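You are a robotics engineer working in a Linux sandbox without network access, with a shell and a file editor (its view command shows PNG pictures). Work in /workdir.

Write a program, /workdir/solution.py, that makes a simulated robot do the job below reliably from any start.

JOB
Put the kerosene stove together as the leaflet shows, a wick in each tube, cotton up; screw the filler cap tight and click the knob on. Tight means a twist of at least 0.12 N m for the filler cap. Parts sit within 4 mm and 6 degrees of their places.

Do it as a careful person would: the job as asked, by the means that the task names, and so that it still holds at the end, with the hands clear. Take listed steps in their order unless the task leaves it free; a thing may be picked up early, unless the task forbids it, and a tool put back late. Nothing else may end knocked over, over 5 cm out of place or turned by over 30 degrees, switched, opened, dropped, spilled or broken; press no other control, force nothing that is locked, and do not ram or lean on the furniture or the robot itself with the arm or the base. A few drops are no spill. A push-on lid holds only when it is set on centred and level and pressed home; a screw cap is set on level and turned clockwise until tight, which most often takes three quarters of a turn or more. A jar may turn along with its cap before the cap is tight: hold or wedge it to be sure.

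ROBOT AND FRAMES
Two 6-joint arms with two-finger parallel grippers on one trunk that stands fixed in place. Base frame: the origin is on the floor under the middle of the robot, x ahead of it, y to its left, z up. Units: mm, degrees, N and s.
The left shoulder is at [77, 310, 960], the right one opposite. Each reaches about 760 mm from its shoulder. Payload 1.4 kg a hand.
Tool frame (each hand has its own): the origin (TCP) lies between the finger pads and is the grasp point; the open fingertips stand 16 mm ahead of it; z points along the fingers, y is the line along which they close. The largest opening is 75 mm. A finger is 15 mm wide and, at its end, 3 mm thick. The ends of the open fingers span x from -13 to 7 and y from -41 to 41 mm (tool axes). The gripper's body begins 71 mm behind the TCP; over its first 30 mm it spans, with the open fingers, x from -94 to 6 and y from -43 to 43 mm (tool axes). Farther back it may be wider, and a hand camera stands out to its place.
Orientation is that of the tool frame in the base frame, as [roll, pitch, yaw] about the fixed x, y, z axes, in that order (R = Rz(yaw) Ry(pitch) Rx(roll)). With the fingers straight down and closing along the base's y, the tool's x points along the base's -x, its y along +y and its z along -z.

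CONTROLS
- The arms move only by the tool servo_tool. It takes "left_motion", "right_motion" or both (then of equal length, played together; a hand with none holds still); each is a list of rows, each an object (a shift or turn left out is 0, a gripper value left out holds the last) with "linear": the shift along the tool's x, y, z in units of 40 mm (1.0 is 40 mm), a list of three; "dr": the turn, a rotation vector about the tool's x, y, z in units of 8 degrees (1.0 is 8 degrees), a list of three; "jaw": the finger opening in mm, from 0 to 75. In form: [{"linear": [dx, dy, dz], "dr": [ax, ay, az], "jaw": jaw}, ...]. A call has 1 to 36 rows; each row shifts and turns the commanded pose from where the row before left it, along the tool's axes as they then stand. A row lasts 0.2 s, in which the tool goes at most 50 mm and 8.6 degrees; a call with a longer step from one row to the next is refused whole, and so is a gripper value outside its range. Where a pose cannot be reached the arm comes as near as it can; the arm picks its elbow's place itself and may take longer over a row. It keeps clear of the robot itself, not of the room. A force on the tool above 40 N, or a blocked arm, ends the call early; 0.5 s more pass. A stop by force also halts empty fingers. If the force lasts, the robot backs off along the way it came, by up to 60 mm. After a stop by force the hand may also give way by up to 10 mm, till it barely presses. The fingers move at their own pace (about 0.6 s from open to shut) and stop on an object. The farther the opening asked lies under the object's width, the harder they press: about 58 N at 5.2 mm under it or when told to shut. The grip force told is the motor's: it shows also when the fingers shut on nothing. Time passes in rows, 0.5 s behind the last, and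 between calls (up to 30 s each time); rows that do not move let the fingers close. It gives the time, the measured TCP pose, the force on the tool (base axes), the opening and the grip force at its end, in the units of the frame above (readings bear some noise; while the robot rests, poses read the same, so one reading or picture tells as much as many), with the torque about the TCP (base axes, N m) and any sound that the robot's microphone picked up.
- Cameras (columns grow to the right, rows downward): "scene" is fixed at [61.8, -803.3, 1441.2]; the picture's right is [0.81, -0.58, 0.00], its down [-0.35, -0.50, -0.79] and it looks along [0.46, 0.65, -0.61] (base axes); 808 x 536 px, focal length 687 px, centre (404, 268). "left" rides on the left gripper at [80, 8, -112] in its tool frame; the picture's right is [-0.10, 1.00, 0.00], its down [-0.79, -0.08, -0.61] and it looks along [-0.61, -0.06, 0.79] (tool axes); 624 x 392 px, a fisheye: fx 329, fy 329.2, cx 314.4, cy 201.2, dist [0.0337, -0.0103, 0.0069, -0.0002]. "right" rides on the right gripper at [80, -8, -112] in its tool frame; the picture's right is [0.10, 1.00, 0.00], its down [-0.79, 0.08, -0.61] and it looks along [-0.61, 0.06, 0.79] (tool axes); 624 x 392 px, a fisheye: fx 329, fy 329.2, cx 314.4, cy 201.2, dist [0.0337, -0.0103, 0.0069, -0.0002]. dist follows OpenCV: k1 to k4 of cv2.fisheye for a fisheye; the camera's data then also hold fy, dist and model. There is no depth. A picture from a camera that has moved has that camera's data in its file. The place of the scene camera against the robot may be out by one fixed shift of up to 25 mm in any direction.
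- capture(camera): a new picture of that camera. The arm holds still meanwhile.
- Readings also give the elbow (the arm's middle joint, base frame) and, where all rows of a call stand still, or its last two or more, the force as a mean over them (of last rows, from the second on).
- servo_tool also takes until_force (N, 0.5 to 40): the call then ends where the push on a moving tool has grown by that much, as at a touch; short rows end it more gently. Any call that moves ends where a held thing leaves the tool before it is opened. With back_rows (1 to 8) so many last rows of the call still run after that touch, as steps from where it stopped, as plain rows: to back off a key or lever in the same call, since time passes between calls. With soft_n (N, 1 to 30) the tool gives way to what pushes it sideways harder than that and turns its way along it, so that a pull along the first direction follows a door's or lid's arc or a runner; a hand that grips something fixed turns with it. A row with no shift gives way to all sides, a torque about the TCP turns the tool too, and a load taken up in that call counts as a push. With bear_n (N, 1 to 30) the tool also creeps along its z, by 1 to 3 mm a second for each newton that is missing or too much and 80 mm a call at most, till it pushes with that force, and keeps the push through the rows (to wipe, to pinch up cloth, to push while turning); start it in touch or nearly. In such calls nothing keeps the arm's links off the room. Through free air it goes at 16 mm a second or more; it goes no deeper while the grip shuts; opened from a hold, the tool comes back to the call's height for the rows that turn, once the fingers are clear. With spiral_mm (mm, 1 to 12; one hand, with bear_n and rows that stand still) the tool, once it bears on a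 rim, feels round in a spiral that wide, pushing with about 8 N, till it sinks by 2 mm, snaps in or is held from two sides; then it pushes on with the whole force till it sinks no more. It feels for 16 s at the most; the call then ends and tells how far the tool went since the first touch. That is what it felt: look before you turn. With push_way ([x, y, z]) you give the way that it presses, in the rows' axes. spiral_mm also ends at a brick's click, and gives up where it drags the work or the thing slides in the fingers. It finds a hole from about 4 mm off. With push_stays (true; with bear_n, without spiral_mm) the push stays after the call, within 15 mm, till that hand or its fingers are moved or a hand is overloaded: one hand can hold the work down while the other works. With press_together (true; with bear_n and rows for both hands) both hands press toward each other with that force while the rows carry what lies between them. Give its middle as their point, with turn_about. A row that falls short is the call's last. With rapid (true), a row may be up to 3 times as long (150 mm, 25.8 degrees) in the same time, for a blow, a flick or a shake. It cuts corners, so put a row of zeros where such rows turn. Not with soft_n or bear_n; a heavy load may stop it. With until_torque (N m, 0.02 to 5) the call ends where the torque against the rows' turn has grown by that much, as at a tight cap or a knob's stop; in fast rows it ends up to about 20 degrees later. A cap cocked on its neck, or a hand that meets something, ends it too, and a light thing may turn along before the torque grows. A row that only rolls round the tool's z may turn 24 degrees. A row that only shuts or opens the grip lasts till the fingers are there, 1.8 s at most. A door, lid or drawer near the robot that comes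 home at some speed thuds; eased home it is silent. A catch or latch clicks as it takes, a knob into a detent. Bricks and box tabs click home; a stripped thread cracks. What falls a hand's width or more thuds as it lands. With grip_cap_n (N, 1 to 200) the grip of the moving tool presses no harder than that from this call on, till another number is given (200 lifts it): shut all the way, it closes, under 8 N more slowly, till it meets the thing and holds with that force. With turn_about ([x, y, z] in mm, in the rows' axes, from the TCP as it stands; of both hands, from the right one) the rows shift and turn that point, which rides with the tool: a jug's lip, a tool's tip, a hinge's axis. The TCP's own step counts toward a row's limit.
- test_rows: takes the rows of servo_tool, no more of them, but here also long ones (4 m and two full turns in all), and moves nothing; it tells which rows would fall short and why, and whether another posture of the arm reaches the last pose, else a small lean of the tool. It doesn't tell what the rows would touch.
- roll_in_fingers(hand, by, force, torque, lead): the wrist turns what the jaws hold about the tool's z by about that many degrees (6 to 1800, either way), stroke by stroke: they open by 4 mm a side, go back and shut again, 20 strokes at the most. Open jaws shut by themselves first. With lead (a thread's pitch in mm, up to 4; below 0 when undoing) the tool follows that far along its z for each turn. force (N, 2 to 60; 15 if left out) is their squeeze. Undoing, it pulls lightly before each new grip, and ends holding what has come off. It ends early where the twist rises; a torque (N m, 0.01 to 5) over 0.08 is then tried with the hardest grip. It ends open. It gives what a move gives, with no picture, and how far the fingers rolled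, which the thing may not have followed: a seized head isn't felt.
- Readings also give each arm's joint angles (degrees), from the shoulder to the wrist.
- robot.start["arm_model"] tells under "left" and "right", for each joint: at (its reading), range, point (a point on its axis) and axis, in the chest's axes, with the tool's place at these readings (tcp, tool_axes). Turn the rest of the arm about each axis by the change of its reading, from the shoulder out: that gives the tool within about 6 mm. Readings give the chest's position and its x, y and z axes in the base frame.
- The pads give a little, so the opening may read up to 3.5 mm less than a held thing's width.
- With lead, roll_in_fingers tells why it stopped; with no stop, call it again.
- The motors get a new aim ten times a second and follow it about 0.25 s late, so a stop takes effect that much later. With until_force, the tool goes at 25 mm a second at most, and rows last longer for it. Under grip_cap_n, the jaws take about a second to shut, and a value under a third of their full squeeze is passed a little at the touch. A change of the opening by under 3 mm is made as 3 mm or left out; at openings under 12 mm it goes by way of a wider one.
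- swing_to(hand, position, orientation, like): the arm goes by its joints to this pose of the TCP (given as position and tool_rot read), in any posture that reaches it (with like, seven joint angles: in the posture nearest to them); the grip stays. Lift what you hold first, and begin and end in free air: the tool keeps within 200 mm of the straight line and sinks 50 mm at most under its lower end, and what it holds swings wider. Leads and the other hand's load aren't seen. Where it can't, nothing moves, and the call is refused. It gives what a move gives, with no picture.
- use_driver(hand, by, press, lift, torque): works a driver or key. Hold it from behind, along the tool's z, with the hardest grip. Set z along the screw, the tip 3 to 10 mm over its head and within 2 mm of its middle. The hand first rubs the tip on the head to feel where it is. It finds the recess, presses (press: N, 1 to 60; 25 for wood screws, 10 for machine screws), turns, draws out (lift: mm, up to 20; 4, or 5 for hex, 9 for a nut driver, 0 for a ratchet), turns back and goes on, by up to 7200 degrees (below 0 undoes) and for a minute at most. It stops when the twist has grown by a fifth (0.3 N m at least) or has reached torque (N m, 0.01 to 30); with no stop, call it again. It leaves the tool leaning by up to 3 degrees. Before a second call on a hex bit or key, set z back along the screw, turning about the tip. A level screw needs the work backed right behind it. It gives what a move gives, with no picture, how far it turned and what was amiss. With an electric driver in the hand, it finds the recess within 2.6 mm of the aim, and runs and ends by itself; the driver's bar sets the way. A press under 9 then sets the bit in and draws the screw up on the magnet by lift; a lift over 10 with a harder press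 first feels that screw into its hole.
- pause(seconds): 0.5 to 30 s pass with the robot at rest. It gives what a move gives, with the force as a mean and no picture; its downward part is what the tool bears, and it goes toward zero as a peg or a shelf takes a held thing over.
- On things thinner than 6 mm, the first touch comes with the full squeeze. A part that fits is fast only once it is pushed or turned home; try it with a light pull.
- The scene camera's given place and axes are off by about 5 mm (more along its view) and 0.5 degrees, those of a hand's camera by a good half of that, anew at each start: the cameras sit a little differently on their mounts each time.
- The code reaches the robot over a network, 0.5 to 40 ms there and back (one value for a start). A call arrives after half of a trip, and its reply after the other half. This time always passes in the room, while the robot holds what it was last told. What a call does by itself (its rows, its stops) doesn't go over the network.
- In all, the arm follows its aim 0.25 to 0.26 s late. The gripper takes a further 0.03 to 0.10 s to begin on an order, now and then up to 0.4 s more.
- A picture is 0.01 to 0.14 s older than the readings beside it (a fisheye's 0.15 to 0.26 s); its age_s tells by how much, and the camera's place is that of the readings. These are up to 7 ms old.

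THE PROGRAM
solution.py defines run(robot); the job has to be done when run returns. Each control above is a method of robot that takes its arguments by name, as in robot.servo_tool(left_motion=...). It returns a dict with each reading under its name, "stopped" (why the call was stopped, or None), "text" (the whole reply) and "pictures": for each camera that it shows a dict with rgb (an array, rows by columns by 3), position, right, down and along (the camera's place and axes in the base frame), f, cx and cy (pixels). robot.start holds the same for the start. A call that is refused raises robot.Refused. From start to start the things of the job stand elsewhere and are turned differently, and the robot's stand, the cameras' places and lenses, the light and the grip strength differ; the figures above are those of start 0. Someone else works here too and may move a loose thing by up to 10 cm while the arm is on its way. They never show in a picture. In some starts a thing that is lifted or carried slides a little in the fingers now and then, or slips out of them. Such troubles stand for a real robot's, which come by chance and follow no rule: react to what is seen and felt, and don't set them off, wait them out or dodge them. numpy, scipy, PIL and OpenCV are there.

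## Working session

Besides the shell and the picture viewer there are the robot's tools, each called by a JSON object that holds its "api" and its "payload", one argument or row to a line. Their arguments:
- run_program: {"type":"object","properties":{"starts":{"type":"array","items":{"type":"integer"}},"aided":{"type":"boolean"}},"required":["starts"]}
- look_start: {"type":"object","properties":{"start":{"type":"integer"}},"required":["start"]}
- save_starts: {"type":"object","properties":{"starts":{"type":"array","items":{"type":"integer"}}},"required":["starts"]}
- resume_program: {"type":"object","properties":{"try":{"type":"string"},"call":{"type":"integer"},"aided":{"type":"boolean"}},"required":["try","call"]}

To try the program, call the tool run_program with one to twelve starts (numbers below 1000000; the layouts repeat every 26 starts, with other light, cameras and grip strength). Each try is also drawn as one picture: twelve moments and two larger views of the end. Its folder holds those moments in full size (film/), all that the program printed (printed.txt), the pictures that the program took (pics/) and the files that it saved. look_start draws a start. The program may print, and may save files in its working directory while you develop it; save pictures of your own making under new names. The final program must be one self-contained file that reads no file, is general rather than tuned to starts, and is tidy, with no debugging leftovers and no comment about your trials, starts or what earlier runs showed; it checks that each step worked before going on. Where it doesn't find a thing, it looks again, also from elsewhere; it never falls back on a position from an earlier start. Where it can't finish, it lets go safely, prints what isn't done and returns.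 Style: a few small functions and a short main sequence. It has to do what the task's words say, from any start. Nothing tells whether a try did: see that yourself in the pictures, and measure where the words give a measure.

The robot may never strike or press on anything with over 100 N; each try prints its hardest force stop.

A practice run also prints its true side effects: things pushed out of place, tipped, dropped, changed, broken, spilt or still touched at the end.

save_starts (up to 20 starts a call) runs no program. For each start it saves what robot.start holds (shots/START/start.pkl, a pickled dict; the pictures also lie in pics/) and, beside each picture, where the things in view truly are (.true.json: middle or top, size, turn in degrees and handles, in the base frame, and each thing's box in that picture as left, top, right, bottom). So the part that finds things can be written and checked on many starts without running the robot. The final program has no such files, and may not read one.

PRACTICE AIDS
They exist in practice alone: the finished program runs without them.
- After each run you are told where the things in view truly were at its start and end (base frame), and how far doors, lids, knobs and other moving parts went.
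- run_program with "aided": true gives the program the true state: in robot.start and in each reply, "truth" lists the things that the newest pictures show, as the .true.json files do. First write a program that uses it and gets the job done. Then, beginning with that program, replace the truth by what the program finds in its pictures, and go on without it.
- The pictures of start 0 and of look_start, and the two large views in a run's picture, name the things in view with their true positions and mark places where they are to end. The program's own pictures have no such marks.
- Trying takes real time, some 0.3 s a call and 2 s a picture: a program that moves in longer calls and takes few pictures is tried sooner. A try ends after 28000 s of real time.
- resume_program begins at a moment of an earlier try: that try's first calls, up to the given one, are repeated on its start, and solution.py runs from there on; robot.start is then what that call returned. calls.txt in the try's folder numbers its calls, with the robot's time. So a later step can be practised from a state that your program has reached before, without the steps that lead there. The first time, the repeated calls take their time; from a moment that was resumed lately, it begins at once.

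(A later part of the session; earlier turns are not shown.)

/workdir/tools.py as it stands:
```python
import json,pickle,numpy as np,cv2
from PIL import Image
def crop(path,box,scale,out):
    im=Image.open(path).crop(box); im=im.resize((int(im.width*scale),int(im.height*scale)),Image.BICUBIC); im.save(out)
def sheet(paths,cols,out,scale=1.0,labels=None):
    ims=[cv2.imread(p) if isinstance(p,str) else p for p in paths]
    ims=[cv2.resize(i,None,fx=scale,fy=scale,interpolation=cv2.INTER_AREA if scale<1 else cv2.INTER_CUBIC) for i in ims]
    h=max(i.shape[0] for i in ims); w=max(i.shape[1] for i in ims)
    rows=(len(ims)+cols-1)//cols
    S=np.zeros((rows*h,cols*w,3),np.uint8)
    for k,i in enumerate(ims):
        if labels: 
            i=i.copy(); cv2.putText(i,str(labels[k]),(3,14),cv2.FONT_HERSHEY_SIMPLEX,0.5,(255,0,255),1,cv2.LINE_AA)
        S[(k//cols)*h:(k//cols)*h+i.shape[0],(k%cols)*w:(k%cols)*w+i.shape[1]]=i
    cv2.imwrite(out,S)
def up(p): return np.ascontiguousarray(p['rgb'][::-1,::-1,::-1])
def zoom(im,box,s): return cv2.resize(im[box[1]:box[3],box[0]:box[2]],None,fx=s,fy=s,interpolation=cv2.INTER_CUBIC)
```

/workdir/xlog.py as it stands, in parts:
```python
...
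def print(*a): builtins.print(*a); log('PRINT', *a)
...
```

View /workdir/v/a.png

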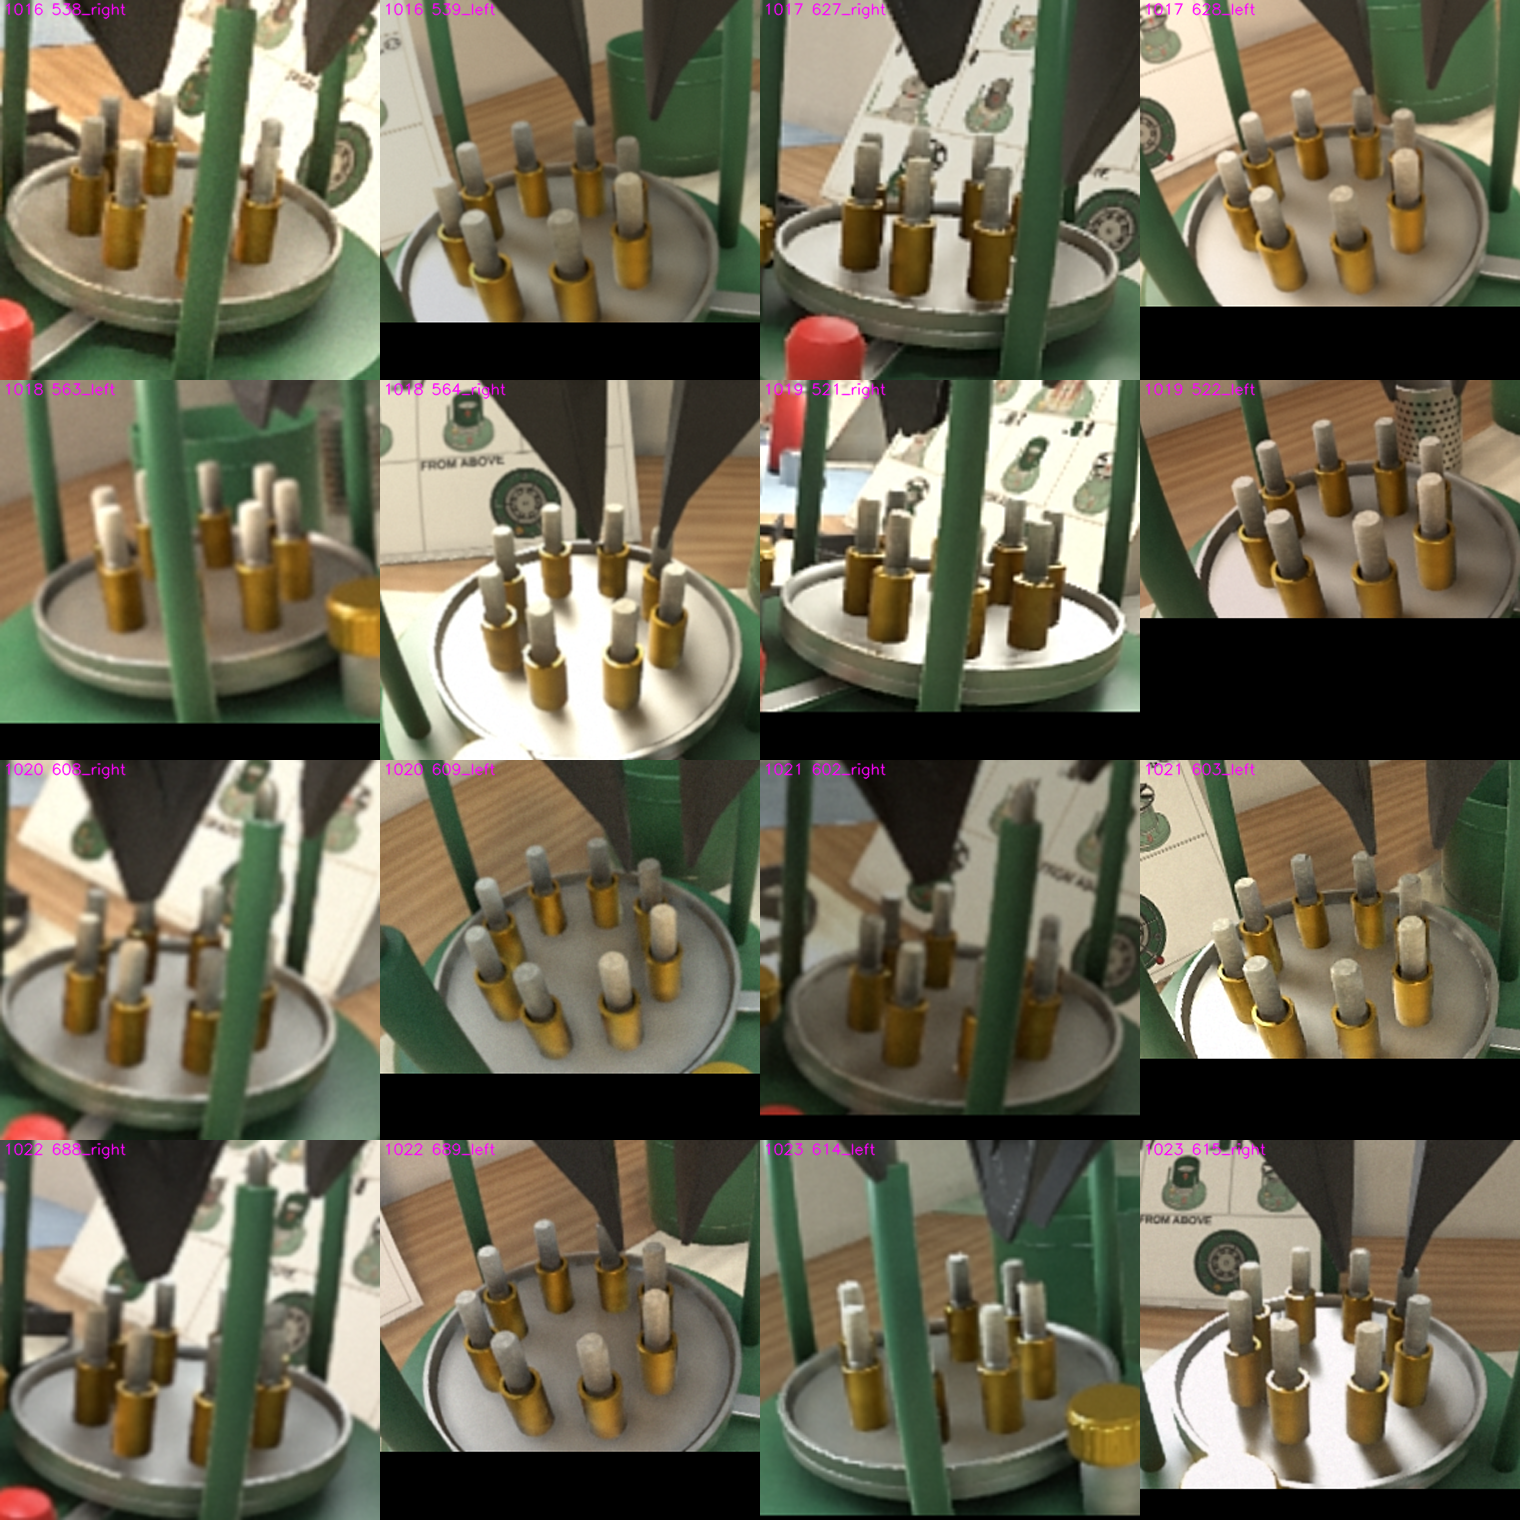

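```bash
cd /workdir && python3 - <<'EOF'
import numpy as np
R = {1016:((535,-30),[(537,-30),(533,-30),(535,-30),(536,-29),(535,-30)],(445,-1),(426,-85)),
1017:((535,-30),[(534,-30),(535,-29),(535,-28),(534,-31),(535,-30)],(446,-1),(426,-85)),
1018:((485,-180),[(484,-179),(486,-178),(485,-180),(483,-180),(485,-181)],(396,-150),(376,-235)),
1019:((535,-80),[(534,-80),(534,-79),(536,-79),(534,-81),(535,-79)],(446,-50),(426,-134)),
1020:((435,-30),[(436,-30),(434,-29),(435,-29),(436,-29),(434,-29)],(346,1),(326,-83)),
1021:((535,-30),[(533,-28),(534,-28),(533,-29),(533,-29),(535,-30)],(445,1),(425,-83)),
1022:((485,-30),[(485,-28),(485,-29),(486,-28),(486,-29),(485,-29)],(396,1),(376,-83)),
1023:((535,-130),[(536,-131),(536,-130),(535,-130),(535,-132),(534,-130)],(446,-100),(426,-185))}
for k,(S,P,c,kn) in R.items(): print(k, np.linalg.norm(np.subtract(P,S),axis=1).round(1), np.subtract(c,S), np.subtract(kn,S))
EOF
cat src/a_math.py src/b_shapes.py src/c_see.py
```

```text
1016 [2.  2.  0.  1.4 0. ] [-90  29] [-109  -55]
1017 [1.  1.  2.  1.4 0. ] [-89  29] [-109  -55]
1018 [1.4 2.2 0.  2.  1. ] [-89  30] [-109  -55]
1019 [1.  1.4 1.4 1.4 1. ] [-89  30] [-109  -54]
1020 [1.  1.4 1.  1.4 1.4] [-89  31] [-109  -53]
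1021 [2.8 2.2 2.2 2.2 0. ] [-90  31] [-110  -53]
1022 [2.  1.  2.2 1.4 1. ] [-89  31] [-109  -53]
1023 [1.4 1.  0.  2.  1. ] [-89  30] [-109  -55]
"""Assembles the kerosene stove: knob, filler cap, wicks, sleeves, spreader, shield, pan support.

Lengths are in mm and angles in degrees. The world frame lies on the work board under the stove.
"""
from contextlib import suppress
from functools import partial
from itertools import product

import cv2
import numpy as np
from numpy.linalg import inv, norm
from scipy.sparse.csgraph import dijkstra
from scipy.spatial import ConvexHull
from scipy.spatial.transform import Rotation

X, Y, Z = np.eye(3)
RAD = np.pi / 180
BUNCH = 16


class Trouble(Exception):
    """A step did not go as it should."""


# ---------------------------------------------------------------- geometry

def frame(shift=(0, 0, 0), turn=(0, 0, 0)):
    """Rigid transforms from shifts and rotation vectors, which broadcast."""
    shift, turn = np.broadcast_arrays(np.asarray(shift, float), np.asarray(turn, float))
    m = np.tile(np.eye(4), shift.shape[:-1] + (1, 1))
    m[..., :3, :3] = Rotation.from_rotvec(turn.reshape(-1, 3) * RAD).as_matrix().reshape(m[..., :3, :3].shape)
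    m[..., :3, 3] = shift
    return m


UPRIGHT = frame()


def spin(axis, angle):
    return frame(turn=np.multiply.outer(angle, axis))


def twist(v):
    return frame(v[..., :3], v[..., 3:])


def untwist(m):
    return np.r_[m[:3, 3], Rotation.from_matrix(m[:3, :3]).as_rotvec(degrees=True)]


def adjoint(m):
    """Carries a twist from frame m to the frame that m is given in."""
    r = m[:3, :3]
    return np.block([[r, np.cross(m[:3, 3], r.T).T * RAD], [0 * r, r]])


def apply(m, points):
    return points @ np.swapaxes(m[..., :3, :3], -1, -2) + m[..., None, :3, 3]


def unit(v):
    return v / (norm(v, axis=-1, keepdims=True) + 1e-12)


def polar(radius, angle):
    return radius * np.cos(angle * RAD), radius * np.sin(angle * RAD)


def grid(*axes):
    return np.stack(np.meshgrid(*axes, indexing='ij'), -1).reshape(-1, len(axes)).astype(float)


def batches(items, size):
    return [items[k:k + size] for k in range(0, len(items), size)]


def bunches(points):
    """Points in bunches of near neighbours, each led by its most central one."""
    if len(points) <= BUNCH:
        return np.resize(points[norm(points - points.mean(0), axis=1).argsort()], (1, BUNCH, 3))
    points, half = points[points[:, np.ptp(points, axis=0).argmax()].argsort()], -len(points) // (2 * BUNCH) * -BUNCH
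    return np.r_[bunches(points[:half]), bunches(points[half:])]


def pointing(place, yaw, pitch):
    """Tool pose: fingers down, leant away from the camera's side by pitch, then turned by yaw."""
    return frame(place) @ spin(Z, yaw) @ spin(Y, 180 - np.asarray(pitch, float))


def raised(pose, height, way=Z):
    return frame(np.multiply.outer(height, way)) @ pose


def tilt_of(pose):
    return np.arccos(np.clip(pose[..., 2, 2], -1, 1)) / RAD


# ---------------------------------------------------------------- shapes

# Mean and spread of (green - red, yellow - blue, brightness), in log units.
PAINTS = {
    'air': ((-.06, .17, 5.0), (.15, .2, .5)),
    'board': ((-.03, .15, 5.35), (.04, .07, .22)),
    'side': ((-.13, .31, 4.8), (.05, .08, .25)),
    'wood': ((-.26, .45, 4.9), (.1, .13, .28)),
    'cup': ((-.21, .5, 4.6), (.06, .13, .34)),
    'hand': ((-.05, .13, 4.1), (.05, .08, .5)),
    'green': ((.32, .19, 4.4), (.14, .09, .3)),
    'leaf': ((.33, .17, 4.7), (.15, .09, .3)),
    'moss': ((.5, .14, 4.15), (.12, .09, .25)),
    'brass': ((-.26, 1.2, 4.5), (.12, .32, .45)),
    'gilt': ((-.2, 1.1, 4.75), (.13, .4, .45)),
    'bore': ((-.4, 1.55, 3.7), (.1, .45, .4)),
    'red': ((-.95, .62, 4.7), (.28, .2, .32)),
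    'hole': ((-1.35, .85, 3.7), (.45, .3, .5)),
    'black': ((-.06, .17, 4.1), (.05, .09, .35)),
    'steel': ((-.06, .21, 4.75), (.06, .09, .33)),
    'dotted': ((-.08, .24, 4.7), (.06, .1, .33)),
    'inside': ((-.06, .2, 4.35), (.05, .07, .3)),
    'rim': ((-.02, .1, 5.15), (.05, .09, .4)),
    'disc': ((0, .06, 5.2), (.04, .06, .3)),
    'tin': ((-.1, .28, 4.6), (.06, .11, .3)),
    'cotton': ((-.06, .21, 5.05), (.05, .1, .4)),
}
PAINT = {name: k for k, name in enumerate(PAINTS)}
HUE, HUE_SPREAD = np.array(list(PAINTS.values())).transpose(1, 0, 2)
BACKGROUND = [PAINT[name] for name in ('air', 'board', 'side', 'wood')]


def beads(lengths, gap):
    """Evenly spaced fractions along pieces of these lengths, and the piece that each lies on."""
    n = np.round(lengths / gap).astype(int)
    piece = np.repeat(np.arange(len(n)), n)
    return piece, (np.arange(n.sum()) - (np.cumsum(n) - n)[piece] + .5) / n[piece]


class Shape:
    """A body of lathes (x, y, [(radius, z, paint), ...]) and convex blocks (corners, paint)."""

    def __init__(self, lathes=(), blocks=()):
        self.bands = np.reshape([(x, y, a[0], a[1], b[0], b[1] + 1e-3 * (a[1] == b[1]), PAINT[a[2]])
                                 for x, y, line in lathes for a, b in zip(line, line[1:])], (-1, 7))
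        self.rings = np.reshape([(x, y, *v[:2]) for x, y, line in lathes for v in line], (-1, 4))
        self.tubes = [(x, y, *np.sort([v[:2] for v in line], 0)[[0, -1]].T) for x, y, line in lathes]
        self.blocks, edges = [], []
        for corners, paint in blocks:
            hull = ConvexHull(corners)
            faces = hull.equations
            self.blocks.append((np.unique(faces.round(5), axis=0), PAINT[paint]))
            edges += [hull.points[np.delete(hull.simplices[i], k)] for (i, k), j in np.ndenumerate(hull.neighbors)
                      if j > i and faces[i, :3] @ faces[j, :3] < .99]
        self.edges = np.reshape(edges, (-1, 2, 3))
        points = self.outline(1e4 * X, 4)[0]
        self.middle = (points.min(0) + points.max(0)) / 2
        self.radius = norm(points - self.middle, axis=1).max() + 2

    def outline(self, eye, gap):
        """Points and tangents on the edges, and on the silhouettes as seen from the eye."""
        x, y, r0, z0, r1, z1, _ = self.bands.T
        cos = (r0 + (eye[2] - z0) * (r1 - r0) / (z1 - z0)) / np.hypot(eye[0] - x, eye[1] - y)
        lines = [self.edges]
        for side in (1, -1):
            a = np.arctan2(eye[1] - y, eye[0] - x) + side * np.arccos(np.clip(cos, -1, 1))
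            ends = [np.c_[x + r * np.cos(a), y + r * np.sin(a), z] for r, z in ((r0, z0), (r1, z1))]
            lines.append(np.stack(ends, 1)[abs(cos) < 1])
        lines = np.concatenate(lines)
        span = lines[:, 1] - lines[:, 0]
        i, t = beads(norm(span, axis=1), gap)
        j, a = beads(2 * np.pi * self.rings[:, 2], gap)
        (x, y, r, z), (c, s) = self.rings[j].T, polar(1, 360 * a)
        return (np.r_[lines[i, 0] + t[:, None] * span[i], np.c_[x + r * c, y + r * s, z]],
                np.r_[unit(span[i]), np.c_[-s, c, 0 * a]])

    def cast(self, eye, rays):
        """Distance along each ray from the eye to the body, and the paint that it meets."""
        x, y, r0, z0, r1, z1, paints = self.bands.T[..., None]
        dx, dy, dz = rays.T
        slope = (r1 - r0) / (z1 - z0)
        x, y, r = eye[0] - x, eye[1] - y, r0 + slope * (eye[2] - z0)
        a, b = dx * dx + dy * dy - (slope * dz) ** 2, x * dx + y * dy - r * slope * dz
        disc = b * b - a * (x * x + y * y - r * r)
        hits, paints = [], [*paints[:, 0]] * 2
        for side in (1, -1):
            t = (side * np.sqrt(abs(disc)) - b) / a
            z = eye[2] + t * dz
            hits += [*np.where((disc > 0) & (t > 0) & ((z - z0) * (z - z1) <= 0), t, np.inf)]
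        for faces, paint in self.blocks:
            along = faces[:, :3] @ rays.T + 1e-12
            t = -(faces[:, :3] @ eye + faces[:, 3])[:, None] / along
            enter, leave = np.where(along < 0, t, -np.inf).max(0), np.where(along > 0, t, np.inf).min(0)
            hits.append(np.where((enter < leave) & (enter > 0), enter, np.inf))
            paints.append(paint)
        return np.min(hits, 0), np.array(paints, int)[np.argmin(hits, 0)]

    def distance(self, points):
        """How far points lie outside the body, on the safe side."""
        gaps = [(faces[:, :3] @ points.T + faces[:, 3:]).max(0) for faces, _ in self.blocks]
        for x, y, (r0, r1), (z0, z1) in self.tubes:
            r, z = np.hypot(points[:, 0] - x, points[:, 1] - y), points[:, 2]
            dr, dz = np.maximum(r - r1, r0 - r if r0 else -r1), np.maximum(z0 - z, z - z1)
            gaps.append(np.where((dr > 0) & (dz > 0), np.hypot(dr, dz), np.maximum(dr, dz)))
        return np.min(gaps, 0)

    def skin(self, gap):
        """Points all over the surface."""
        eyes = 1e4 * np.c_[(*polar(1, np.arange(0, 180, 15)), np.zeros(12))]
        points = [self.outline(eye, gap)[0] for eye in eyes]
        for faces, _ in self.blocks:
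            own = points[0][(points[0] @ faces[:, :3].T + faces[:, 3]).max(1) < .1]
            cloud = grid(*[np.arange(a, b + 1, gap) for a, b in zip(own.min(0), own.max(0))])
            points.append(cloud[abs((cloud @ faces[:, :3].T + faces[:, 3]).max(1) + gap / 2) <= gap / 2 + .1])
        points = np.concatenate(points)
        return points[np.unique((points / gap * 1.5).round(), axis=0, return_index=True)[1]]


def pipe(x, y, outer, inner, z0, z1, paint, lip=None, bore=None):
    return x, y, [(outer, z0, paint), (outer, z1, lip or paint), (inner, z1, bore or paint),
                  (inner, z0, lip or paint), (outer, z0, paint)]


def finger(side):
    sections = ((15.9, -6, 0, 2.8), (-10.6, -27.7, .5, 7.5), (-46, -61.6, 3.5, 22.2), (-48, -88, 3.8, 23.7),
                (-66, -90, 3.8, 23.7))
    cuts = [grid((back, 6.4), (side * inner, side * outer), (z,)) for z, back, inner, outer in sections]
    return Shape(blocks=[(np.r_[a, b], 'hand') for a, b in zip(cuts, cuts[1:])])


TABLE_EDGE, TABLE_TOP = -245, -12
PAN_FLOOR, NECK_SHOULDER, TUBE_TOP, POST_SHOULDER = 75.5, 84.2, 103.2, 195.2
TUBES = [polar(40, 22.5 + 45 * k) for k in range(8)]
POSTS = [polar(90, 120 * k) for k in range(3)]
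CUPS = [(-160, 69 + 38 * k) for k in range(8)]
NECK, PIN = polar(94.1, 162), polar(122.3, 207)

STOVE = Shape(
    [(0, 0, [(110, 0, 'green'), (115, 5, 'green'), (115, 45.7, 'green'), (105.8, 56.4, 'green'), (0, 62, '')]),
     (0, 0, [(0, 69.6, 'steel'), (74.8, 69.6, 'steel'), (74.8, PAN_FLOOR, 'steel'), (0, PAN_FLOOR, '')]),
     pipe(0, 0, 74.8, 72.3, PAN_FLOOR, 83, 'steel', 'rim'),
     (*NECK, [(11.5, 56, 'steel'), (11.5, 84.2, 'steel'), (9.85, 84.2, 'brass'), (9.85, 94.4, 'brass'),
              (7.6, 94.4, 'inside'), (0, 94.4, '')]),
     (*PIN, [(3.3, 66, 'steel'), (3.3, 79, 'steel'), (0, 79, '')])]
    + [pipe(*at, 7.9, 5.85, PAN_FLOOR, TUBE_TOP, 'brass', bore='bore') for at in TUBES]
    + [(*at, [(6.1, 56, 'green'), (6.1, POST_SHOULDER, 'green'), (3.5, POST_SHOULDER, 'steel'),
              (3.5, 203, 'steel'), (1.5, 207, 'steel'), (0, 207, '')]) for at in POSTS],
    [(apply(spin(Z, 207), grid((50, 130.6), (-5, 5), (63, 66))), 'steel')])
RACK = Shape([pipe(*at, 9.7, 6.5, 0, 14, 'cup') for at in CUPS])
BOARD = Shape(blocks=[(grid((-215, 125), (-420, 420), (-.02, 0)), 'board'),
                      (grid((-215, 125), (-420, 420), (TABLE_TOP, -.02)), 'side')])
TABLE = Shape(blocks=[(grid((TABLE_EDGE, 400), (-900, 900), (-60, TABLE_TOP)), 'wood')])
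LEAFLET = Shape(blocks=[(grid((160, 400), (-100, 520), (TABLE_TOP, 260)), 'air')])
STAND = Shape([(x, y, [(65, 856, 'hand'), (65, top, 'hand'), (0, top, '')])
               for x, y, top in ((60, 300, 1100), (60, -300, 1100), (-55, 0, 1700))],
              [(grid((-95, 162), (-425, 425), (700, 856)), 'hand')])
FINGERS = {side: finger(side) for side in (1, -1)}
HAND = Shape([(-44, 0, [(0, -205, 'hand'), (32, -205, 'hand'), (32, -100, '')])],
             [(grid((-94, 10), (-46, 46), (-102, -65)), 'hand'), (grid((-98, -70), (-18, 18), (-138, -102)), 'hand'),
              (grid((-15, 80), (-12, 12), (-133, -114)), 'hand')])
CAMERA = Shape(blocks=[(grid((-15, 15), (-15, 15), (-28, 2)), 'hand')])
LIMBS = [Shape([(0, 0, [(0, -30, 'hand'), (42, -30, 'hand'), (42, end, 'hand'), (0, end, '')])])
         for end in (300, 290, 105, 105)]

WICK = Shape([(0, 0, [(0, 0, 'tin'), (3.5, 0, 'tin'), (5, 2, 'tin'), (5, 28, 'cotton'), (4.6, 29, 'cotton'),
                      (4.6, 51.5, 'cotton'), (0, 52, '')])])
KNOB = Shape([(0, 0, [(0, 14, 'hole'), (4.3, 14, 'hole'), (4.3, 0, 'red'), (10.7, 0, 'red'), (10.8, 16, 'red'),
                      (11.3, 22, 'red'), (8.5, 28, 'red'), (0, 28, '')])])
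CAP = Shape([(0, 0, [(0, 14, 'bore'), (11, 14, 'bore'), (11, 0, 'brass'), (15.1, 0, 'brass'), (15.1, 15, 'brass'),
                     (13.6, 18, 'gilt'), (0, 18, '')])])
INNER = Shape([pipe(0, 0, 29.7, 27.8, 0, 88, 'dotted', 'rim', 'inside')])
OUTER = Shape([pipe(0, 0, 52, 50.2, 0, 96, 'dotted', 'rim', 'inside')])
SHIELD = Shape([pipe(0, 0, 69.1, 67.1, 0, 112, 'green', 'leaf', 'moss')])
SPREADER = Shape([(0, 0, [(0, 0, 'inside'), (26.5, 0, 'inside'), (26.5, 8, 'inside'), (33, 8, 'disc'),
                          (33, 10, 'disc'), (7, 13.5, '')]),
                  (0, 0, [(7, 13.5, 'steel'), (7, 25.5, 'steel'), (5.5, 28, 'disc'), (0, 28, '')])])
SUPPORT = Shape([pipe(0, 0, 103, 98.5, 0, 11, 'black')] + [pipe(*at, 8.4, 4.5, 0, 11.5, 'black') for at in POSTS],
                [(apply(spin(Z, a), grid((38.6, 102), (-1.7, 1.7), (4, 25))), 'black') for a in range(30, 360, 60)])


# ---------------------------------------------------------------- pictures

class Picture:
    """A picture from a hand's fisheye camera."""

    def __init__(self, data, camera):
        self.camera = camera
        self.rgb = data['rgb'].astype(np.float32)
        red, green, blue = np.log(self.rgb + 8).transpose(2, 0, 1)
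        self.hue = np.dstack([green - red, (red + green) / 2 - blue, (red + green + blue) / 3])
        strokes = np.uint8([np.eye(11), np.eye(11)[::-1], np.eye(11)[[5] * 11], np.eye(11)[[5] * 11].T])
        around = np.min([cv2.morphologyEx(green, cv2.MORPH_CLOSE, stroke) for stroke in strokes], 0)
        self.looks = np.dstack([self.hue, cv2.GaussianBlur(np.float32(around - green > .25), (0, 0), 5)])
        self.focal, self.centre = np.array([data['f'], data['fy']]), np.array([data['cx'], data['cy']])
        self.lens = np.r_[data['dist'][::-1], 1]

    def project(self, points):
        r = norm(points[..., :2], axis=-1, keepdims=True) + 1e-9
        angle = np.arctan2(r, points[..., 2:])
        return self.centre + self.focal * points[..., :2] / r * angle * np.polyval(self.lens, angle ** 2)

    def rays(self, pixels):
        xy = (pixels - self.centre) / self.focal
        angle = bent = norm(xy, axis=-1, keepdims=True) + 1e-9
        for _ in range(5):
            angle = bent / np.polyval(self.lens, angle ** 2)
        return np.concatenate([xy / bent * np.sin(angle), np.cos(angle)], -1)

    def holds(self, pixels):
        half = np.array(self.rgb.shape[1::-1]) / 2
        return (abs(pixels - half) < half - 4).all(-1)


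def sample(image, pixels):
    flat = np.float32(pixels).reshape(-1, 2)
    rows = np.resize(flat, (len(flat) // 1024 + 1, 1024, 2))
    values = cv2.remap(image, rows, None, cv2.INTER_LINEAR, borderMode=cv2.BORDER_REPLICATE)
    return values.reshape(-1, image.shape[2])[:len(flat)].reshape(*pixels.shape[:-1], image.shape[2])


def likeness(looks, paint):
    """The log-likelihood that a paint shows this hue and this density of dark dots."""
    misses = 4 * np.log1p(((looks[..., :3] - HUE[paint]) / HUE_SPREAD[paint]) ** 2 / 7) + np.log(HUE_SPREAD[paint])
    return (paint == PAINT['dotted']) * np.minimum(200 * looks[..., 3] - 4, 5) - misses.sum(-1)


def cast(view, rays):
    """Depth and paint along rays, for a view {thing: its pose in the camera's frame}."""
    depth, paint = np.full(len(rays), np.inf), np.zeros(len(rays), int)
    for thing, pose in view.items():
        middle = apply(pose, thing.shape.middle)[0]
        k = np.flatnonzero(middle @ middle - np.maximum(rays @ middle, 0) ** 2 < thing.shape.radius ** 2)
        if len(k):
            d, p = thing.shape.cast(inv(pose)[:3, 3], rays[k] @ pose[:3, :3])
            paint[k], depth[k] = np.where(d < depth[k], p, paint[k]), np.minimum(d, depth[k])
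    return depth, paint


class Contour:
    """The visible paint borders of some things, and how they shift when these things move."""

    def __init__(self, picture, view, things, spacing):
        pieces = []
        for k, thing in enumerate(things):
            pose, eye = view[thing], inv(view[thing])[:3, 3]
            own, tangent = thing.shape.outline(eye, .7 * spacing * max(norm(eye), 120) / picture.focal[0])
            moves = np.concatenate([np.broadcast_to(np.eye(3), (len(own), 3, 3)),
                                    np.cross(np.eye(3), own[:, None]) * RAD], 1)
            pieces.append((np.full(len(own), k), apply(pose, own), tangent @ pose[:3, :3].T, moves @ pose[:3, :3].T))
        owner, points, tangent, moves = map(np.concatenate, zip(*pieces))
        pixels, depth = picture.project(points), norm(points, axis=1)
        along = picture.project(points + .1 * tangent) - pixels
        normal = unit(along)[:, ::-1] * (1, -1)
        run = np.cumsum(np.minimum(norm(np.diff(pixels, axis=0, prepend=0), axis=1) / spacing, 1)) // 1
        k = np.flatnonzero((points[:, 2] > 10) & picture.holds(pixels) & (np.diff(run, prepend=0) > 0))
        k = k[cast(view, unit(points[k]))[0] > depth[k] - 1]
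        beside = np.concatenate([pixels[k] + step * normal[k] for step in (.4, 1.8, -.4, -1.8)])
        a, far_a, b, far_b = cast(view, picture.rays(beside))[1].reshape(4, -1)
        shaded = ((far_a == PAINT['hand']) | (far_b == PAINT['hand'])) & (things[0].shape not in FINGERS.values())
        k, a, b = (values[(a != b) & ~shaded] for values in (k, far_a, far_b))
        self.picture, self.owner, self.pixels, self.normal = picture, owner[k], pixels[k], normal[k]
        self.shift = (picture.project(points[k, None] + .01 * moves[k]) - pixels[k, None]) / .01
        weight = (HUE[a] - HUE[b]) / (HUE_SPREAD[a] ** 2 + HUE_SPREAD[b] ** 2)
        contrast = (weight * (HUE[a] - HUE[b])).sum(1)
        self.weight, self.clear = weight / (contrast[:, None] + 1e-9), contrast > 1.5

    def search(self, shift, x, rng):
        """Cross-entropy search for the unknowns x, of unit prior, that lay the contour on the picture."""
        k = rng.permutation(np.flatnonzero(self.clear))[:400]
        if len(k) < 8:
            return x
        gain, ways = np.linalg.svd(shift[k].transpose(0, 2, 1).reshape(-1, len(x)), full_matrices=False)[1:]
        ways = ways[:max(1, min(6, (gain > np.sqrt(len(k))).sum()))]
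        shift, mean, cov = ways @ shift[k], np.zeros(len(ways)), 1.5 * np.eye(len(ways))
        for blur in (3, 2.6, 2.2, 1.8, 1.4):
            hue = cv2.GaussianBlur(self.picture.hue, (0, 0), blur)
            tries = np.r_[[mean], rng.multivariate_normal(mean, cov, 400)]
            pixels, step = self.pixels[k] + np.einsum('nj,kji->nki', tries, shift), 1.3 * blur * self.normal[k]
            match = ((sample(hue, pixels + step) - sample(hue, pixels - step)) * self.weight[k]).sum(2)
            best = tries[np.argsort(.002 * (tries ** 2).sum(1) - np.clip(match, -.3, .7).mean(1))[:25]]
            mean, cov = best[:8].mean(0), np.cov(best.T) + .15 * cov
        return x + mean @ ways

    def edges(self, reach):
        """Offsets along each normal, and how much an edge at each looks like the expected one."""
        steps = np.arange(-reach - 3, reach + 3.1, .5)
        pixels = self.pixels[:, None] + steps[:, None] * self.normal[:, None]
        along = self.normal[:, None, ::-1] * (1, -1)
        rgb, hue = (sum(sample(image, pixels + k * along) for k in (-1, 0, 1)) / 3
                    for image in (self.picture.rgb, self.picture.hue))
        slope = norm(rgb[:, 8:-2] + rgb[:, 7:-3] + rgb[:, 6:-4] - rgb[:, 4:-6] - rgb[:, 3:-7] - rgb[:, 2:-8], axis=2)
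        low, mid, high = slope[:, :-2], slope[:, 1:-1], slope[:, 2:]
        match = ((hue[:, 11:-1] - hue[:, 1:-11]) * self.weight[:, None]).sum(2)
        match = np.where(self.clear[:, None], np.clip(2 * match - .2, 0, 1), .6)
        offsets = steps[6:-6] + np.clip(.25 * (high - low) / np.maximum(2 * mid - low - high, 1e-6), -1, 1)
        return offsets, ((mid >= low) & (mid > high)) * match * mid ** 2 / (mid ** 2 + 45 ** 2)

    def refine(self, shift, x, reach):
        """Draws the contour onto nearby edges; gives the unknowns x and their covariance.

        One more unknown allows for glare and blur, which make a thing look stouter or slimmer."""
        offsets, strength = self.edges(reach)
        outward = np.sign(((self.pixels - self.pixels.sum(0) / max(len(offsets), 1)) * self.normal).sum(1))
        gain, x, step = np.c_[(shift * self.normal[:, None]).sum(2), .6 * outward], np.r_[x, 0], np.zeros(len(x) + 1)
        for width in np.linspace(reach / 2, reach / 6 + .35, 5):
            pull = strength * np.exp(-.5 * ((offsets - (gain @ step)[:, None]) / width) ** 2)
            aim, self.found = (pull * offsets).sum(1) / (pull.sum(1) + 1e-9), pull.sum(1) / (pull.sum(1) + .15)
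            weight = self.found / (2.25 + width ** 2)
            cov = inv(gain.T @ (gain * weight[:, None]) + np.eye(len(x)))
            step = cov @ (gain.T @ (weight * aim) - x)
        return (x + step)[:-1], cov[:-1, :-1]
```

{"api": "run_program", "payload": {
  "starts": [1024,1025,1028,1030,1032,1035,1036,1038],
  "aided": false
}}

```text
start 1024: the program ran to its end; ended at 2100 s after 765 calls; force stops 0; side effects: none; picture: runs/049_start1024/film.png
truly, at the start (base frame, mm): stove wick middle [425.0, 205.0, 778.0], turned -90.0 degrees; stove wick middle [425.0, 167.0, 778.0], turned -90.0 degrees; stove wick middle [425.0, 129.0, 778.0], turned -90.0 degrees; stove wick middle [425.0, 91.0, 778.0], turned -90.0 degrees; stove wick middle [425.0, 53.0, 778.0], turned -90.0 degrees; stove wick middle [425.0, 15.0, 778.0], turned -90.0 degrees; stove wick middle [425.0, -23.0, 778.0], turned -90.0 degrees; stove wick middle [425.0, -61.0, 778.0], turned -90.0 degrees; inner burner sleeve middle [531.0, -429.0, 796.0], turned -60.0 degrees; outer burner sleeve middle [410.0, -426.0, 800.0], turned 167.0 degrees; heat shield middle [702.0, -394.0, 808.0], turned -154.0 degrees; flame spreader middle [470.0, -295.0, 766.0], turned -90.0 degrees; pan support middle [590.0, 125.0, 765.0], turned -90.0 degrees; filler cap middle [384.0, -185.0, 761.0], turned -44.0 degrees; lever knob middle [395.0, -266.0, 763.0], turned 180.0 degrees; chai holder middle [480.0, 690.0, 749.0], turned -90.0 degrees
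truly, at the end (base frame, mm): stove wick middle [570.0, -167.0, 853.0], turned 170.0 degrees; stove wick middle [622.0, -114.0, 853.0], turned -151.0 degrees; inner burner sleeve middle [584.0, -129.0, 871.0], turned 0.0 degrees; outer burner sleeve middle [583.0, -130.0, 875.0], turned -105.0 degrees; heat shield middle [586.0, -128.0, 883.0], turned -134.0 degrees; flame spreader middle [584.0, -130.0, 921.0], turned -80.0 degrees; pan support middle [585.0, -130.0, 960.0], turned -90.0 degrees; filler cap middle [496.0, -100.0, 845.0], turned -76.0 degrees; lever knob middle [476.0, -185.0, 832.0], turned -78.0 degrees

start 1025: the program ran to its end; ended at 2085 s after 762 calls; force stops 0; side effects: none; picture: runs/049_start1025/film.png
truly, at the start (base frame, mm): stove wick middle [275.0, 255.0, 778.0], turned -90.0 degrees; stove wick middle [275.0, 217.0, 778.0], turned -90.0 degrees; stove wick middle [275.0, 179.0, 778.0], turned -90.0 degrees; stove wick middle [275.0, 141.0, 778.0], turned -90.0 degrees; stove wick middle [275.0, 103.0, 778.0], turned -90.0 degrees; stove wick middle [275.0, 65.0, 778.0], turned -90.0 degrees; stove wick middle [275.0, 27.0, 778.0], turned -90.0 degrees; stove wick middle [275.0, -11.0, 778.0], turned -90.0 degrees; inner burner sleeve middle [430.0, -449.0, 796.0], turned 88.0 degrees; outer burner sleeve middle [246.0, -403.0, 800.0], turned 10.0 degrees; heat shield middle [529.0, -294.0, 808.0], turned -104.0 degrees; flame spreader middle [246.0, -249.0, 766.0], turned 149.0 degrees; pan support middle [446.0, 277.0, 765.0], turned 15.0 degrees; filler cap middle [247.0, -114.0, 761.0], turned -123.0 degrees; lever knob middle [360.0, -313.0, 763.0], turned -87.0 degrees; stove tank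 middle [433.0, -80.0, 855.0], turned -90.0 degrees
truly, at the end (base frame, mm): stove wick middle [419.0, -116.0, 853.0], turned -119.0 degrees; stove wick middle [472.0, -64.0, 853.0], turned -172.0 degrees; inner burner sleeve middle [432.0, -80.0, 871.0], turned 148.0 degrees; outer burner sleeve middle [435.0, -79.0, 875.0], turned 131.0 degrees; heat shield middle [435.0, -78.0, 883.0], turned -63.0 degrees; flame spreader middle [433.0, -79.0, 921.0], turned -51.0 degrees; pan support middle [434.0, -80.0, 960.0], turned 30.0 degrees; filler cap middle [346.0, -50.0, 845.0], turned 136.0 degrees; lever knob middle [326.0, -134.0, 832.0], turned -79.0 degrees

start 1028: the program ran to its end; ended at 2260 s after 825 calls; force stops 0; side effects: none; picture: runs/049_start1028/film.png
truly, at the start (base frame, mm): stove wick middle [275.0, 255.0, 778.0], turned -90.0 degrees; stove wick middle [275.0, 217.0, 778.0], turned -90.0 degrees; stove wick middle [275.0, 179.0, 778.0], turned -90.0 degrees; stove wick middle [275.0, 141.0, 778.0], turned -90.0 degrees; stove wick middle [275.0, 103.0, 778.0], turned -90.0 degrees; stove wick middle [275.0, 65.0, 778.0], turned -90.0 degrees; stove wick middle [275.0, 27.0, 778.0], turned -90.0 degrees; stove wick middle [275.0, -11.0, 778.0], turned -90.0 degrees; inner burner sleeve middle [354.0, -477.0, 796.0], turned -163.0 degrees; outer burner sleeve middle [340.0, -358.0, 800.0], turned -175.0 degrees; heat shield middle [506.0, -406.0, 808.0], turned 123.0 degrees; flame spreader middle [320.0, -245.0, 766.0], turned -90.0 degrees; pan support middle [471.0, 163.0, 765.0], turned -177.0 degrees; filler cap middle [205.0, -349.0, 749.0], turned -37.0 degrees; lever knob middle [242.0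, -204.0, 763.0], turned -163.0 degrees; stove tank middle [433.0, -80.0, 855.0], turned -90.0 degrees
truly, at the end (base frame, mm): stove wick middle [419.0, -117.0, 853.0], turned -120.0 degrees; stove wick middle [471.0, -65.0, 853.0], turned -170.0 degrees; inner burner sleeve middle [434.0, -80.0, 871.0], turned -94.0 degrees; outer burner sleeve middle [435.0, -79.0, 875.0], turned -119.0 degrees; heat shield middle [435.0, -80.0, 883.0], turned -175.0 degrees; flame spreader middle [434.0, -81.0, 921.0], turned -99.0 degrees; pan support middle [434.0, -79.0, 960.0], turned 150.0 degrees; filler cap middle [345.0, -50.0, 845.0], turned 103.0 degrees; lever knob middle [325.0, -134.0, 832.0], turned -68.0 degrees; enamel tumbler middle [495.0, 635.0, 778.0], turned -90.0 degrees

start 1030: the program ran to its end; ended at 2155 s after 778 calls; force stops 0; side effects: none; picture: runs/049_start1030/film.png
truly, at the start (base frame, mm): stove wick middle [325.0, 305.0, 778.0], turned -90.0 degrees; stove wick middle [325.0, 267.0, 778.0], turned -90.0 degrees; stove wick middle [325.0, 229.0, 778.0], turned -90.0 degrees; stove wick middle [325.0, 191.0, 778.0], turned -90.0 degrees; stove wick middle [325.0, 153.0, 778.0], turned -90.0 degrees; stove wick middle [325.0, 115.0, 778.0], turned -90.0 degrees; stove wick middle [325.0, 77.0, 778.0], turned -90.0 degrees; stove wick middle [325.0, 39.0, 778.0], turned -90.0 degrees; inner burner sleeve middle [485.0, -446.0, 796.0], turned -155.0 degrees; outer burner sleeve middle [323.0, -320.0, 800.0], turned 72.0 degrees; heat shield middle [621.0, -280.0, 807.0], turned -143.0 degrees; flame spreader middle [370.0, -195.0, 766.0], turned -90.0 degrees; pan support middle [492.0, 250.0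, 765.0], turned -93.0 degrees; filler cap middle [257.0, 118.0, 755.0], turned -155.0 degrees; lever knob middle [320.0, -16.0, 763.0], turned 44.0 degrees; cream work board middle [440.0, -30.0, 753.0], turned -90.0 degrees
truly, at the end (base frame, mm): stove wick middle [469.0, -66.0, 853.0], turned -88.0 degrees; stove wick middle [521.0, -14.0, 853.0], turned -40.0 degrees; inner burner sleeve middle [486.0, -30.0, 871.0], turned -95.0 degrees; outer burner sleeve middle [485.0, -30.0, 875.0], turned 161.0 degrees; heat shield middle [485.0, -29.0, 883.0], turned -117.0 degrees; flame spreader middle [486.0, -29.0, 921.0], turned -91.0 degrees; pan support middle [484.0, -29.0, 960.0], turned -90.0 degrees; filler cap middle [395.0, 0.0, 845.0], turned 73.0 degrees; lever knob middle [376.0, -84.0, 832.0], turned 137.0 degrees

start 1032: the program ran to its end; ended at 2272 s after 838 calls; force stops 0; side effects: none; picture: runs/049_start1032/film.png
truly, at the start (base frame, mm): stove wick middle [425.0, 255.0, 778.0], turned -90.0 degrees; stove wick middle [425.0, 217.0, 778.0], turned -90.0 degrees; stove wick middle [425.0, 179.0, 778.0], turned -90.0 degrees; stove wick middle [425.0, 141.0, 778.0], turned -90.0 degrees; stove wick middle [425.0, 103.0, 778.0], turned -90.0 degrees; stove wick middle [425.0, 65.0, 778.0], turned -90.0 degrees; stove wick middle [425.0, 27.0, 778.0], turned -90.0 degrees; stove wick middle [425.0, -11.0, 778.0], turned -90.0 degrees; inner burner sleeve middle [504.0, -490.0, 796.0], turned 109.0 degrees; outer burner sleeve middle [391.0, -401.0, 800.0], turned -7.0 degrees; heat shield middle [672.0, -406.0, 808.0], turned 23.0 degrees; flame spreader middle [470.0, -245.0, 766.0], turned -90.0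 degrees; pan support middle [609.0, 202.0, 765.0], turned -17.0 degrees; filler cap middle [354.0, -311.0, 749.0], turned 7.0 degrees; lever knob middle [431.0, -156.0, 763.0], turned 163.0 degrees; cream work board middle [540.0, -80.0, 753.0], turned -90.0 degrees
truly, at the end (base frame, mm): inner burner sleeve middle [585.0, -80.0, 871.0], turned 138.0 degrees; outer burner sleeve middle [585.0, -80.0, 875.0], turned 89.0 degrees; heat shield middle [585.0, -80.0, 883.0], turned 59.0 degrees; flame spreader middle [585.0, -80.0, 921.0], turned -71.0 degrees; pan support middle [584.0, -79.0, 960.0], turned -90.0 degrees; filler cap middle [496.0, -50.0, 845.0], turned -14.0 degrees; lever knob middle [476.0, -135.0, 832.0], turned -22.0 degrees
the knob is not where it was; trying again

start 1035: the program ran to its end; ended at 2100 s after 778 calls; force stops 0; side effects: none; picture: runs/049_start1035/film.png
truly, at the start (base frame, mm): stove wick middle [325.0, 205.0, 778.0], turned -90.0 degrees; stove wick middle [325.0, 167.0, 778.0], turned -90.0 degrees; stove wick middle [325.0, 129.0, 778.0], turned -90.0 degrees; stove wick middle [325.0, 91.0, 778.0], turned -90.0 degrees; stove wick middle [325.0, 53.0, 778.0], turned -90.0 degrees; stove wick middle [325.0, 15.0, 778.0], turned -90.0 degrees; stove wick middle [325.0, -23.0, 778.0], turned -90.0 degrees; stove wick middle [325.0, -61.0, 778.0], turned -90.0 degrees; inner burner sleeve middle [498.0, -486.0, 796.0], turned -74.0 degrees; outer burner sleeve middle [296.0, -453.0, 800.0], turned -13.0 degrees; heat shield middle [515.0, -350.0, 808.0], turned -90.0 degrees; flame spreader middle [305.0, -332.0, 766.0], turned -83.0 degrees; pan support middle [490.0,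 199.0, 765.0], turned 180.0 degrees; filler cap middle [399.0, -418.0, 761.0], turned 75.0 degrees; lever knob middle [385.0, -300.0, 763.0], turned 149.0 degrees; stove tank middle [483.0, -130.0, 855.0], turned -90.0 degrees
truly, at the end (base frame, mm): outer burner sleeve middle [486.0, -129.0, 875.0], turned 87.0 degrees; heat shield middle [485.0, -130.0, 883.0], turned -51.0 degrees; flame spreader middle [485.0, -129.0, 921.0], turned -82.0 degrees; pan support middle [484.0, -130.0, 960.0], turned 150.0 degrees; filler cap middle [395.0, -101.0, 845.0], turned 135.0 degrees; lever knob middle [376.0, -185.0, 832.0], turned -123.0 degrees

start 1036: the program ran to its end; ended at 2397 s after 875 calls; force stops 0; side effects: none; picture: runs/049_start1036/film.png
truly, at the start (base frame, mm): stove wick middle [425.0, 255.0, 778.0], turned -90.0 degrees; stove wick middle [425.0, 217.0, 778.0], turned -90.0 degrees; stove wick middle [425.0, 179.0, 778.0], turned -90.0 degrees; stove wick middle [425.0, 141.0, 778.0], turned -90.0 degrees; stove wick middle [425.0, 103.0, 778.0], turned -90.0 degrees; stove wick middle [425.0, 65.0, 778.0], turned -90.0 degrees; stove wick middle [425.0, 27.0, 778.0], turned -90.0 degrees; stove wick middle [425.0, -11.0, 778.0], turned -90.0 degrees; inner burner sleeve middle [593.0, -573.0, 769.0], turned -173.0 degrees; outer burner sleeve middle [455.0, -365.0, 800.0], turned -90.0 degrees; heat shield middle [665.0, -315.0, 808.0], turned 139.0 degrees; flame spreader middle [470.0, -245.0, 766.0], turned -90.0 degrees; pan support middle [552.0, 250.0, 765.0], turned -178.0 degrees; filler cap middle [414.0, -135.0, 761.0], turned -179.0 degrees; lever knob middle [351.0, -347.0, 751.0], turned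 33.0 degrees; cream work board middle [540.0, -80.0, 753.0], turned -90.0 degrees
truly, at the end (base frame, mm): inner burner sleeve middle [586.0, -80.0, 871.0], turned -124.0 degrees; outer burner sleeve middle [584.0, -80.0, 875.0], turned -16.0 degrees; heat shield middle [585.0, -80.0, 883.0], turned 168.0 degrees; flame spreader middle [586.0, -80.0, 921.0], turned -52.0 degrees; pan support middle [585.0, -79.0, 960.0], turned 150.0 degrees; filler cap middle [496.0, -51.0, 845.0], turned 150.0 degrees; lever knob middle [476.0, -135.0, 832.0], turned -90.0 degrees
the knob lies the other way round; trying again

start 1038: the program ran to its end; ended at 2322 s after 835 calls; force stops 0; side effects: none; picture: runs/049_start1038/film.png
truly, at the start (base frame, mm): stove wick middle [325.0, 255.0, 778.0], turned -90.0 degrees; stove wick middle [325.0, 217.0, 778.0], turned -90.0 degrees; stove wick middle [325.0, 179.0, 778.0], turned -90.0 degrees; stove wick middle [325.0, 141.0, 778.0], turned -90.0 degrees; stove wick middle [325.0, 103.0, 778.0], turned -90.0 degrees; stove wick middle [325.0, 65.0, 778.0], turned -90.0 degrees; stove wick middle [325.0, 27.0, 778.0], turned -90.0 degrees; stove wick middle [325.0, -11.0, 778.0], turned -90.0 degrees; inner burner sleeve middle [514.0, -565.0, 769.0], turned 6.0 degrees; outer burner sleeve middle [388.0, -462.0, 800.0], turned 18.0 degrees; heat shield middle [584.0, -330.0, 808.0], turned -79.0 degrees; flame spreader middle [307.0, -149.0, 766.0], turned 171.0 degrees; pan support middle [450.0, 236.0, 765.0], turned 91.0 degrees; filler cap middle [258.0, 7.0, 755.0], turned 114.0 degrees; lever knob middle [246.0, -74.0, 754.0], turned 176.0 degrees; cream work board middle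 [440.0, -80.0, 753.0], turned -90.0 degrees
truly, at the end (base frame, mm): stove wick middle [521.0, -64.0, 853.0], turned -170.0 degrees; inner burner sleeve middle [485.0, -80.0, 871.0], turned 36.0 degrees; outer burner sleeve middle [485.0, -79.0, 875.0], turned 109.0 degrees; heat shield middle [485.0, -79.0, 883.0], turned -39.0 degrees; flame spreader middle [485.0, -81.0, 921.0], turned 131.0 degrees; pan support middle [485.0, -80.0, 960.0], turned 30.0 degrees; filler cap middle [395.0, -51.0, 845.0], turned -99.0 degrees; lever knob middle [376.0, -135.0, 832.0], turned -160.0 degrees
```

```bash
cd /workdir && python3 t88.py 049_start1024:585,-130 049_start1025:435,-80 049_start1028:435,-80 049_start1030:485,-30 049_start1032:585,-80 049_start1035:485,-130 049_start1036:585,-80 049_start1038:485,-80 && cp v/a.png v/wicks049.png; ls runs/049_start1035/pics | grep png | tail -75 | tr '\n' ' '
```

```text
639_right.png 643_left.png 644_right.png 647_right.png 650_right.png 653_right.png 657_right.png 660_right.png 662_left.png 663_right.png 669_left.png 670_right.png 676_left.png 677_right.png 680_left.png 681_right.png 683_left.png 684_right.png 688_left.png 689_right.png 692_right.png 694_right.png 698_right.png 700_right.png 703_right.png 706_right.png 708_left.png 709_right.png 716_left.png 717_right.png 719_left.png 720_right.png 725_left.png 726_right.png 728_left.png 729_right.png 733_left.png 734_right.png 737_right.png 739_right.png 741_right.png 743_right.png 746_right.png 749_right.png 751_left.png 752_right.png 759_left.png 760_right.png 764_left.png 765_right.png 767_left.png 768_right.png 772_left.png 773_right.png 775_left.png 776_right.png 779_left.png 780_right.png 784_left.png 785_right.png 788_right.png 790_right.png 792_right.png 797_right.png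 804_right.png 807_right.png 809_left.png 810_right.png 816_left.png 817_right.png 819_left.png 820_right.png 824_left.png 825_right.png 828_right.png 
```

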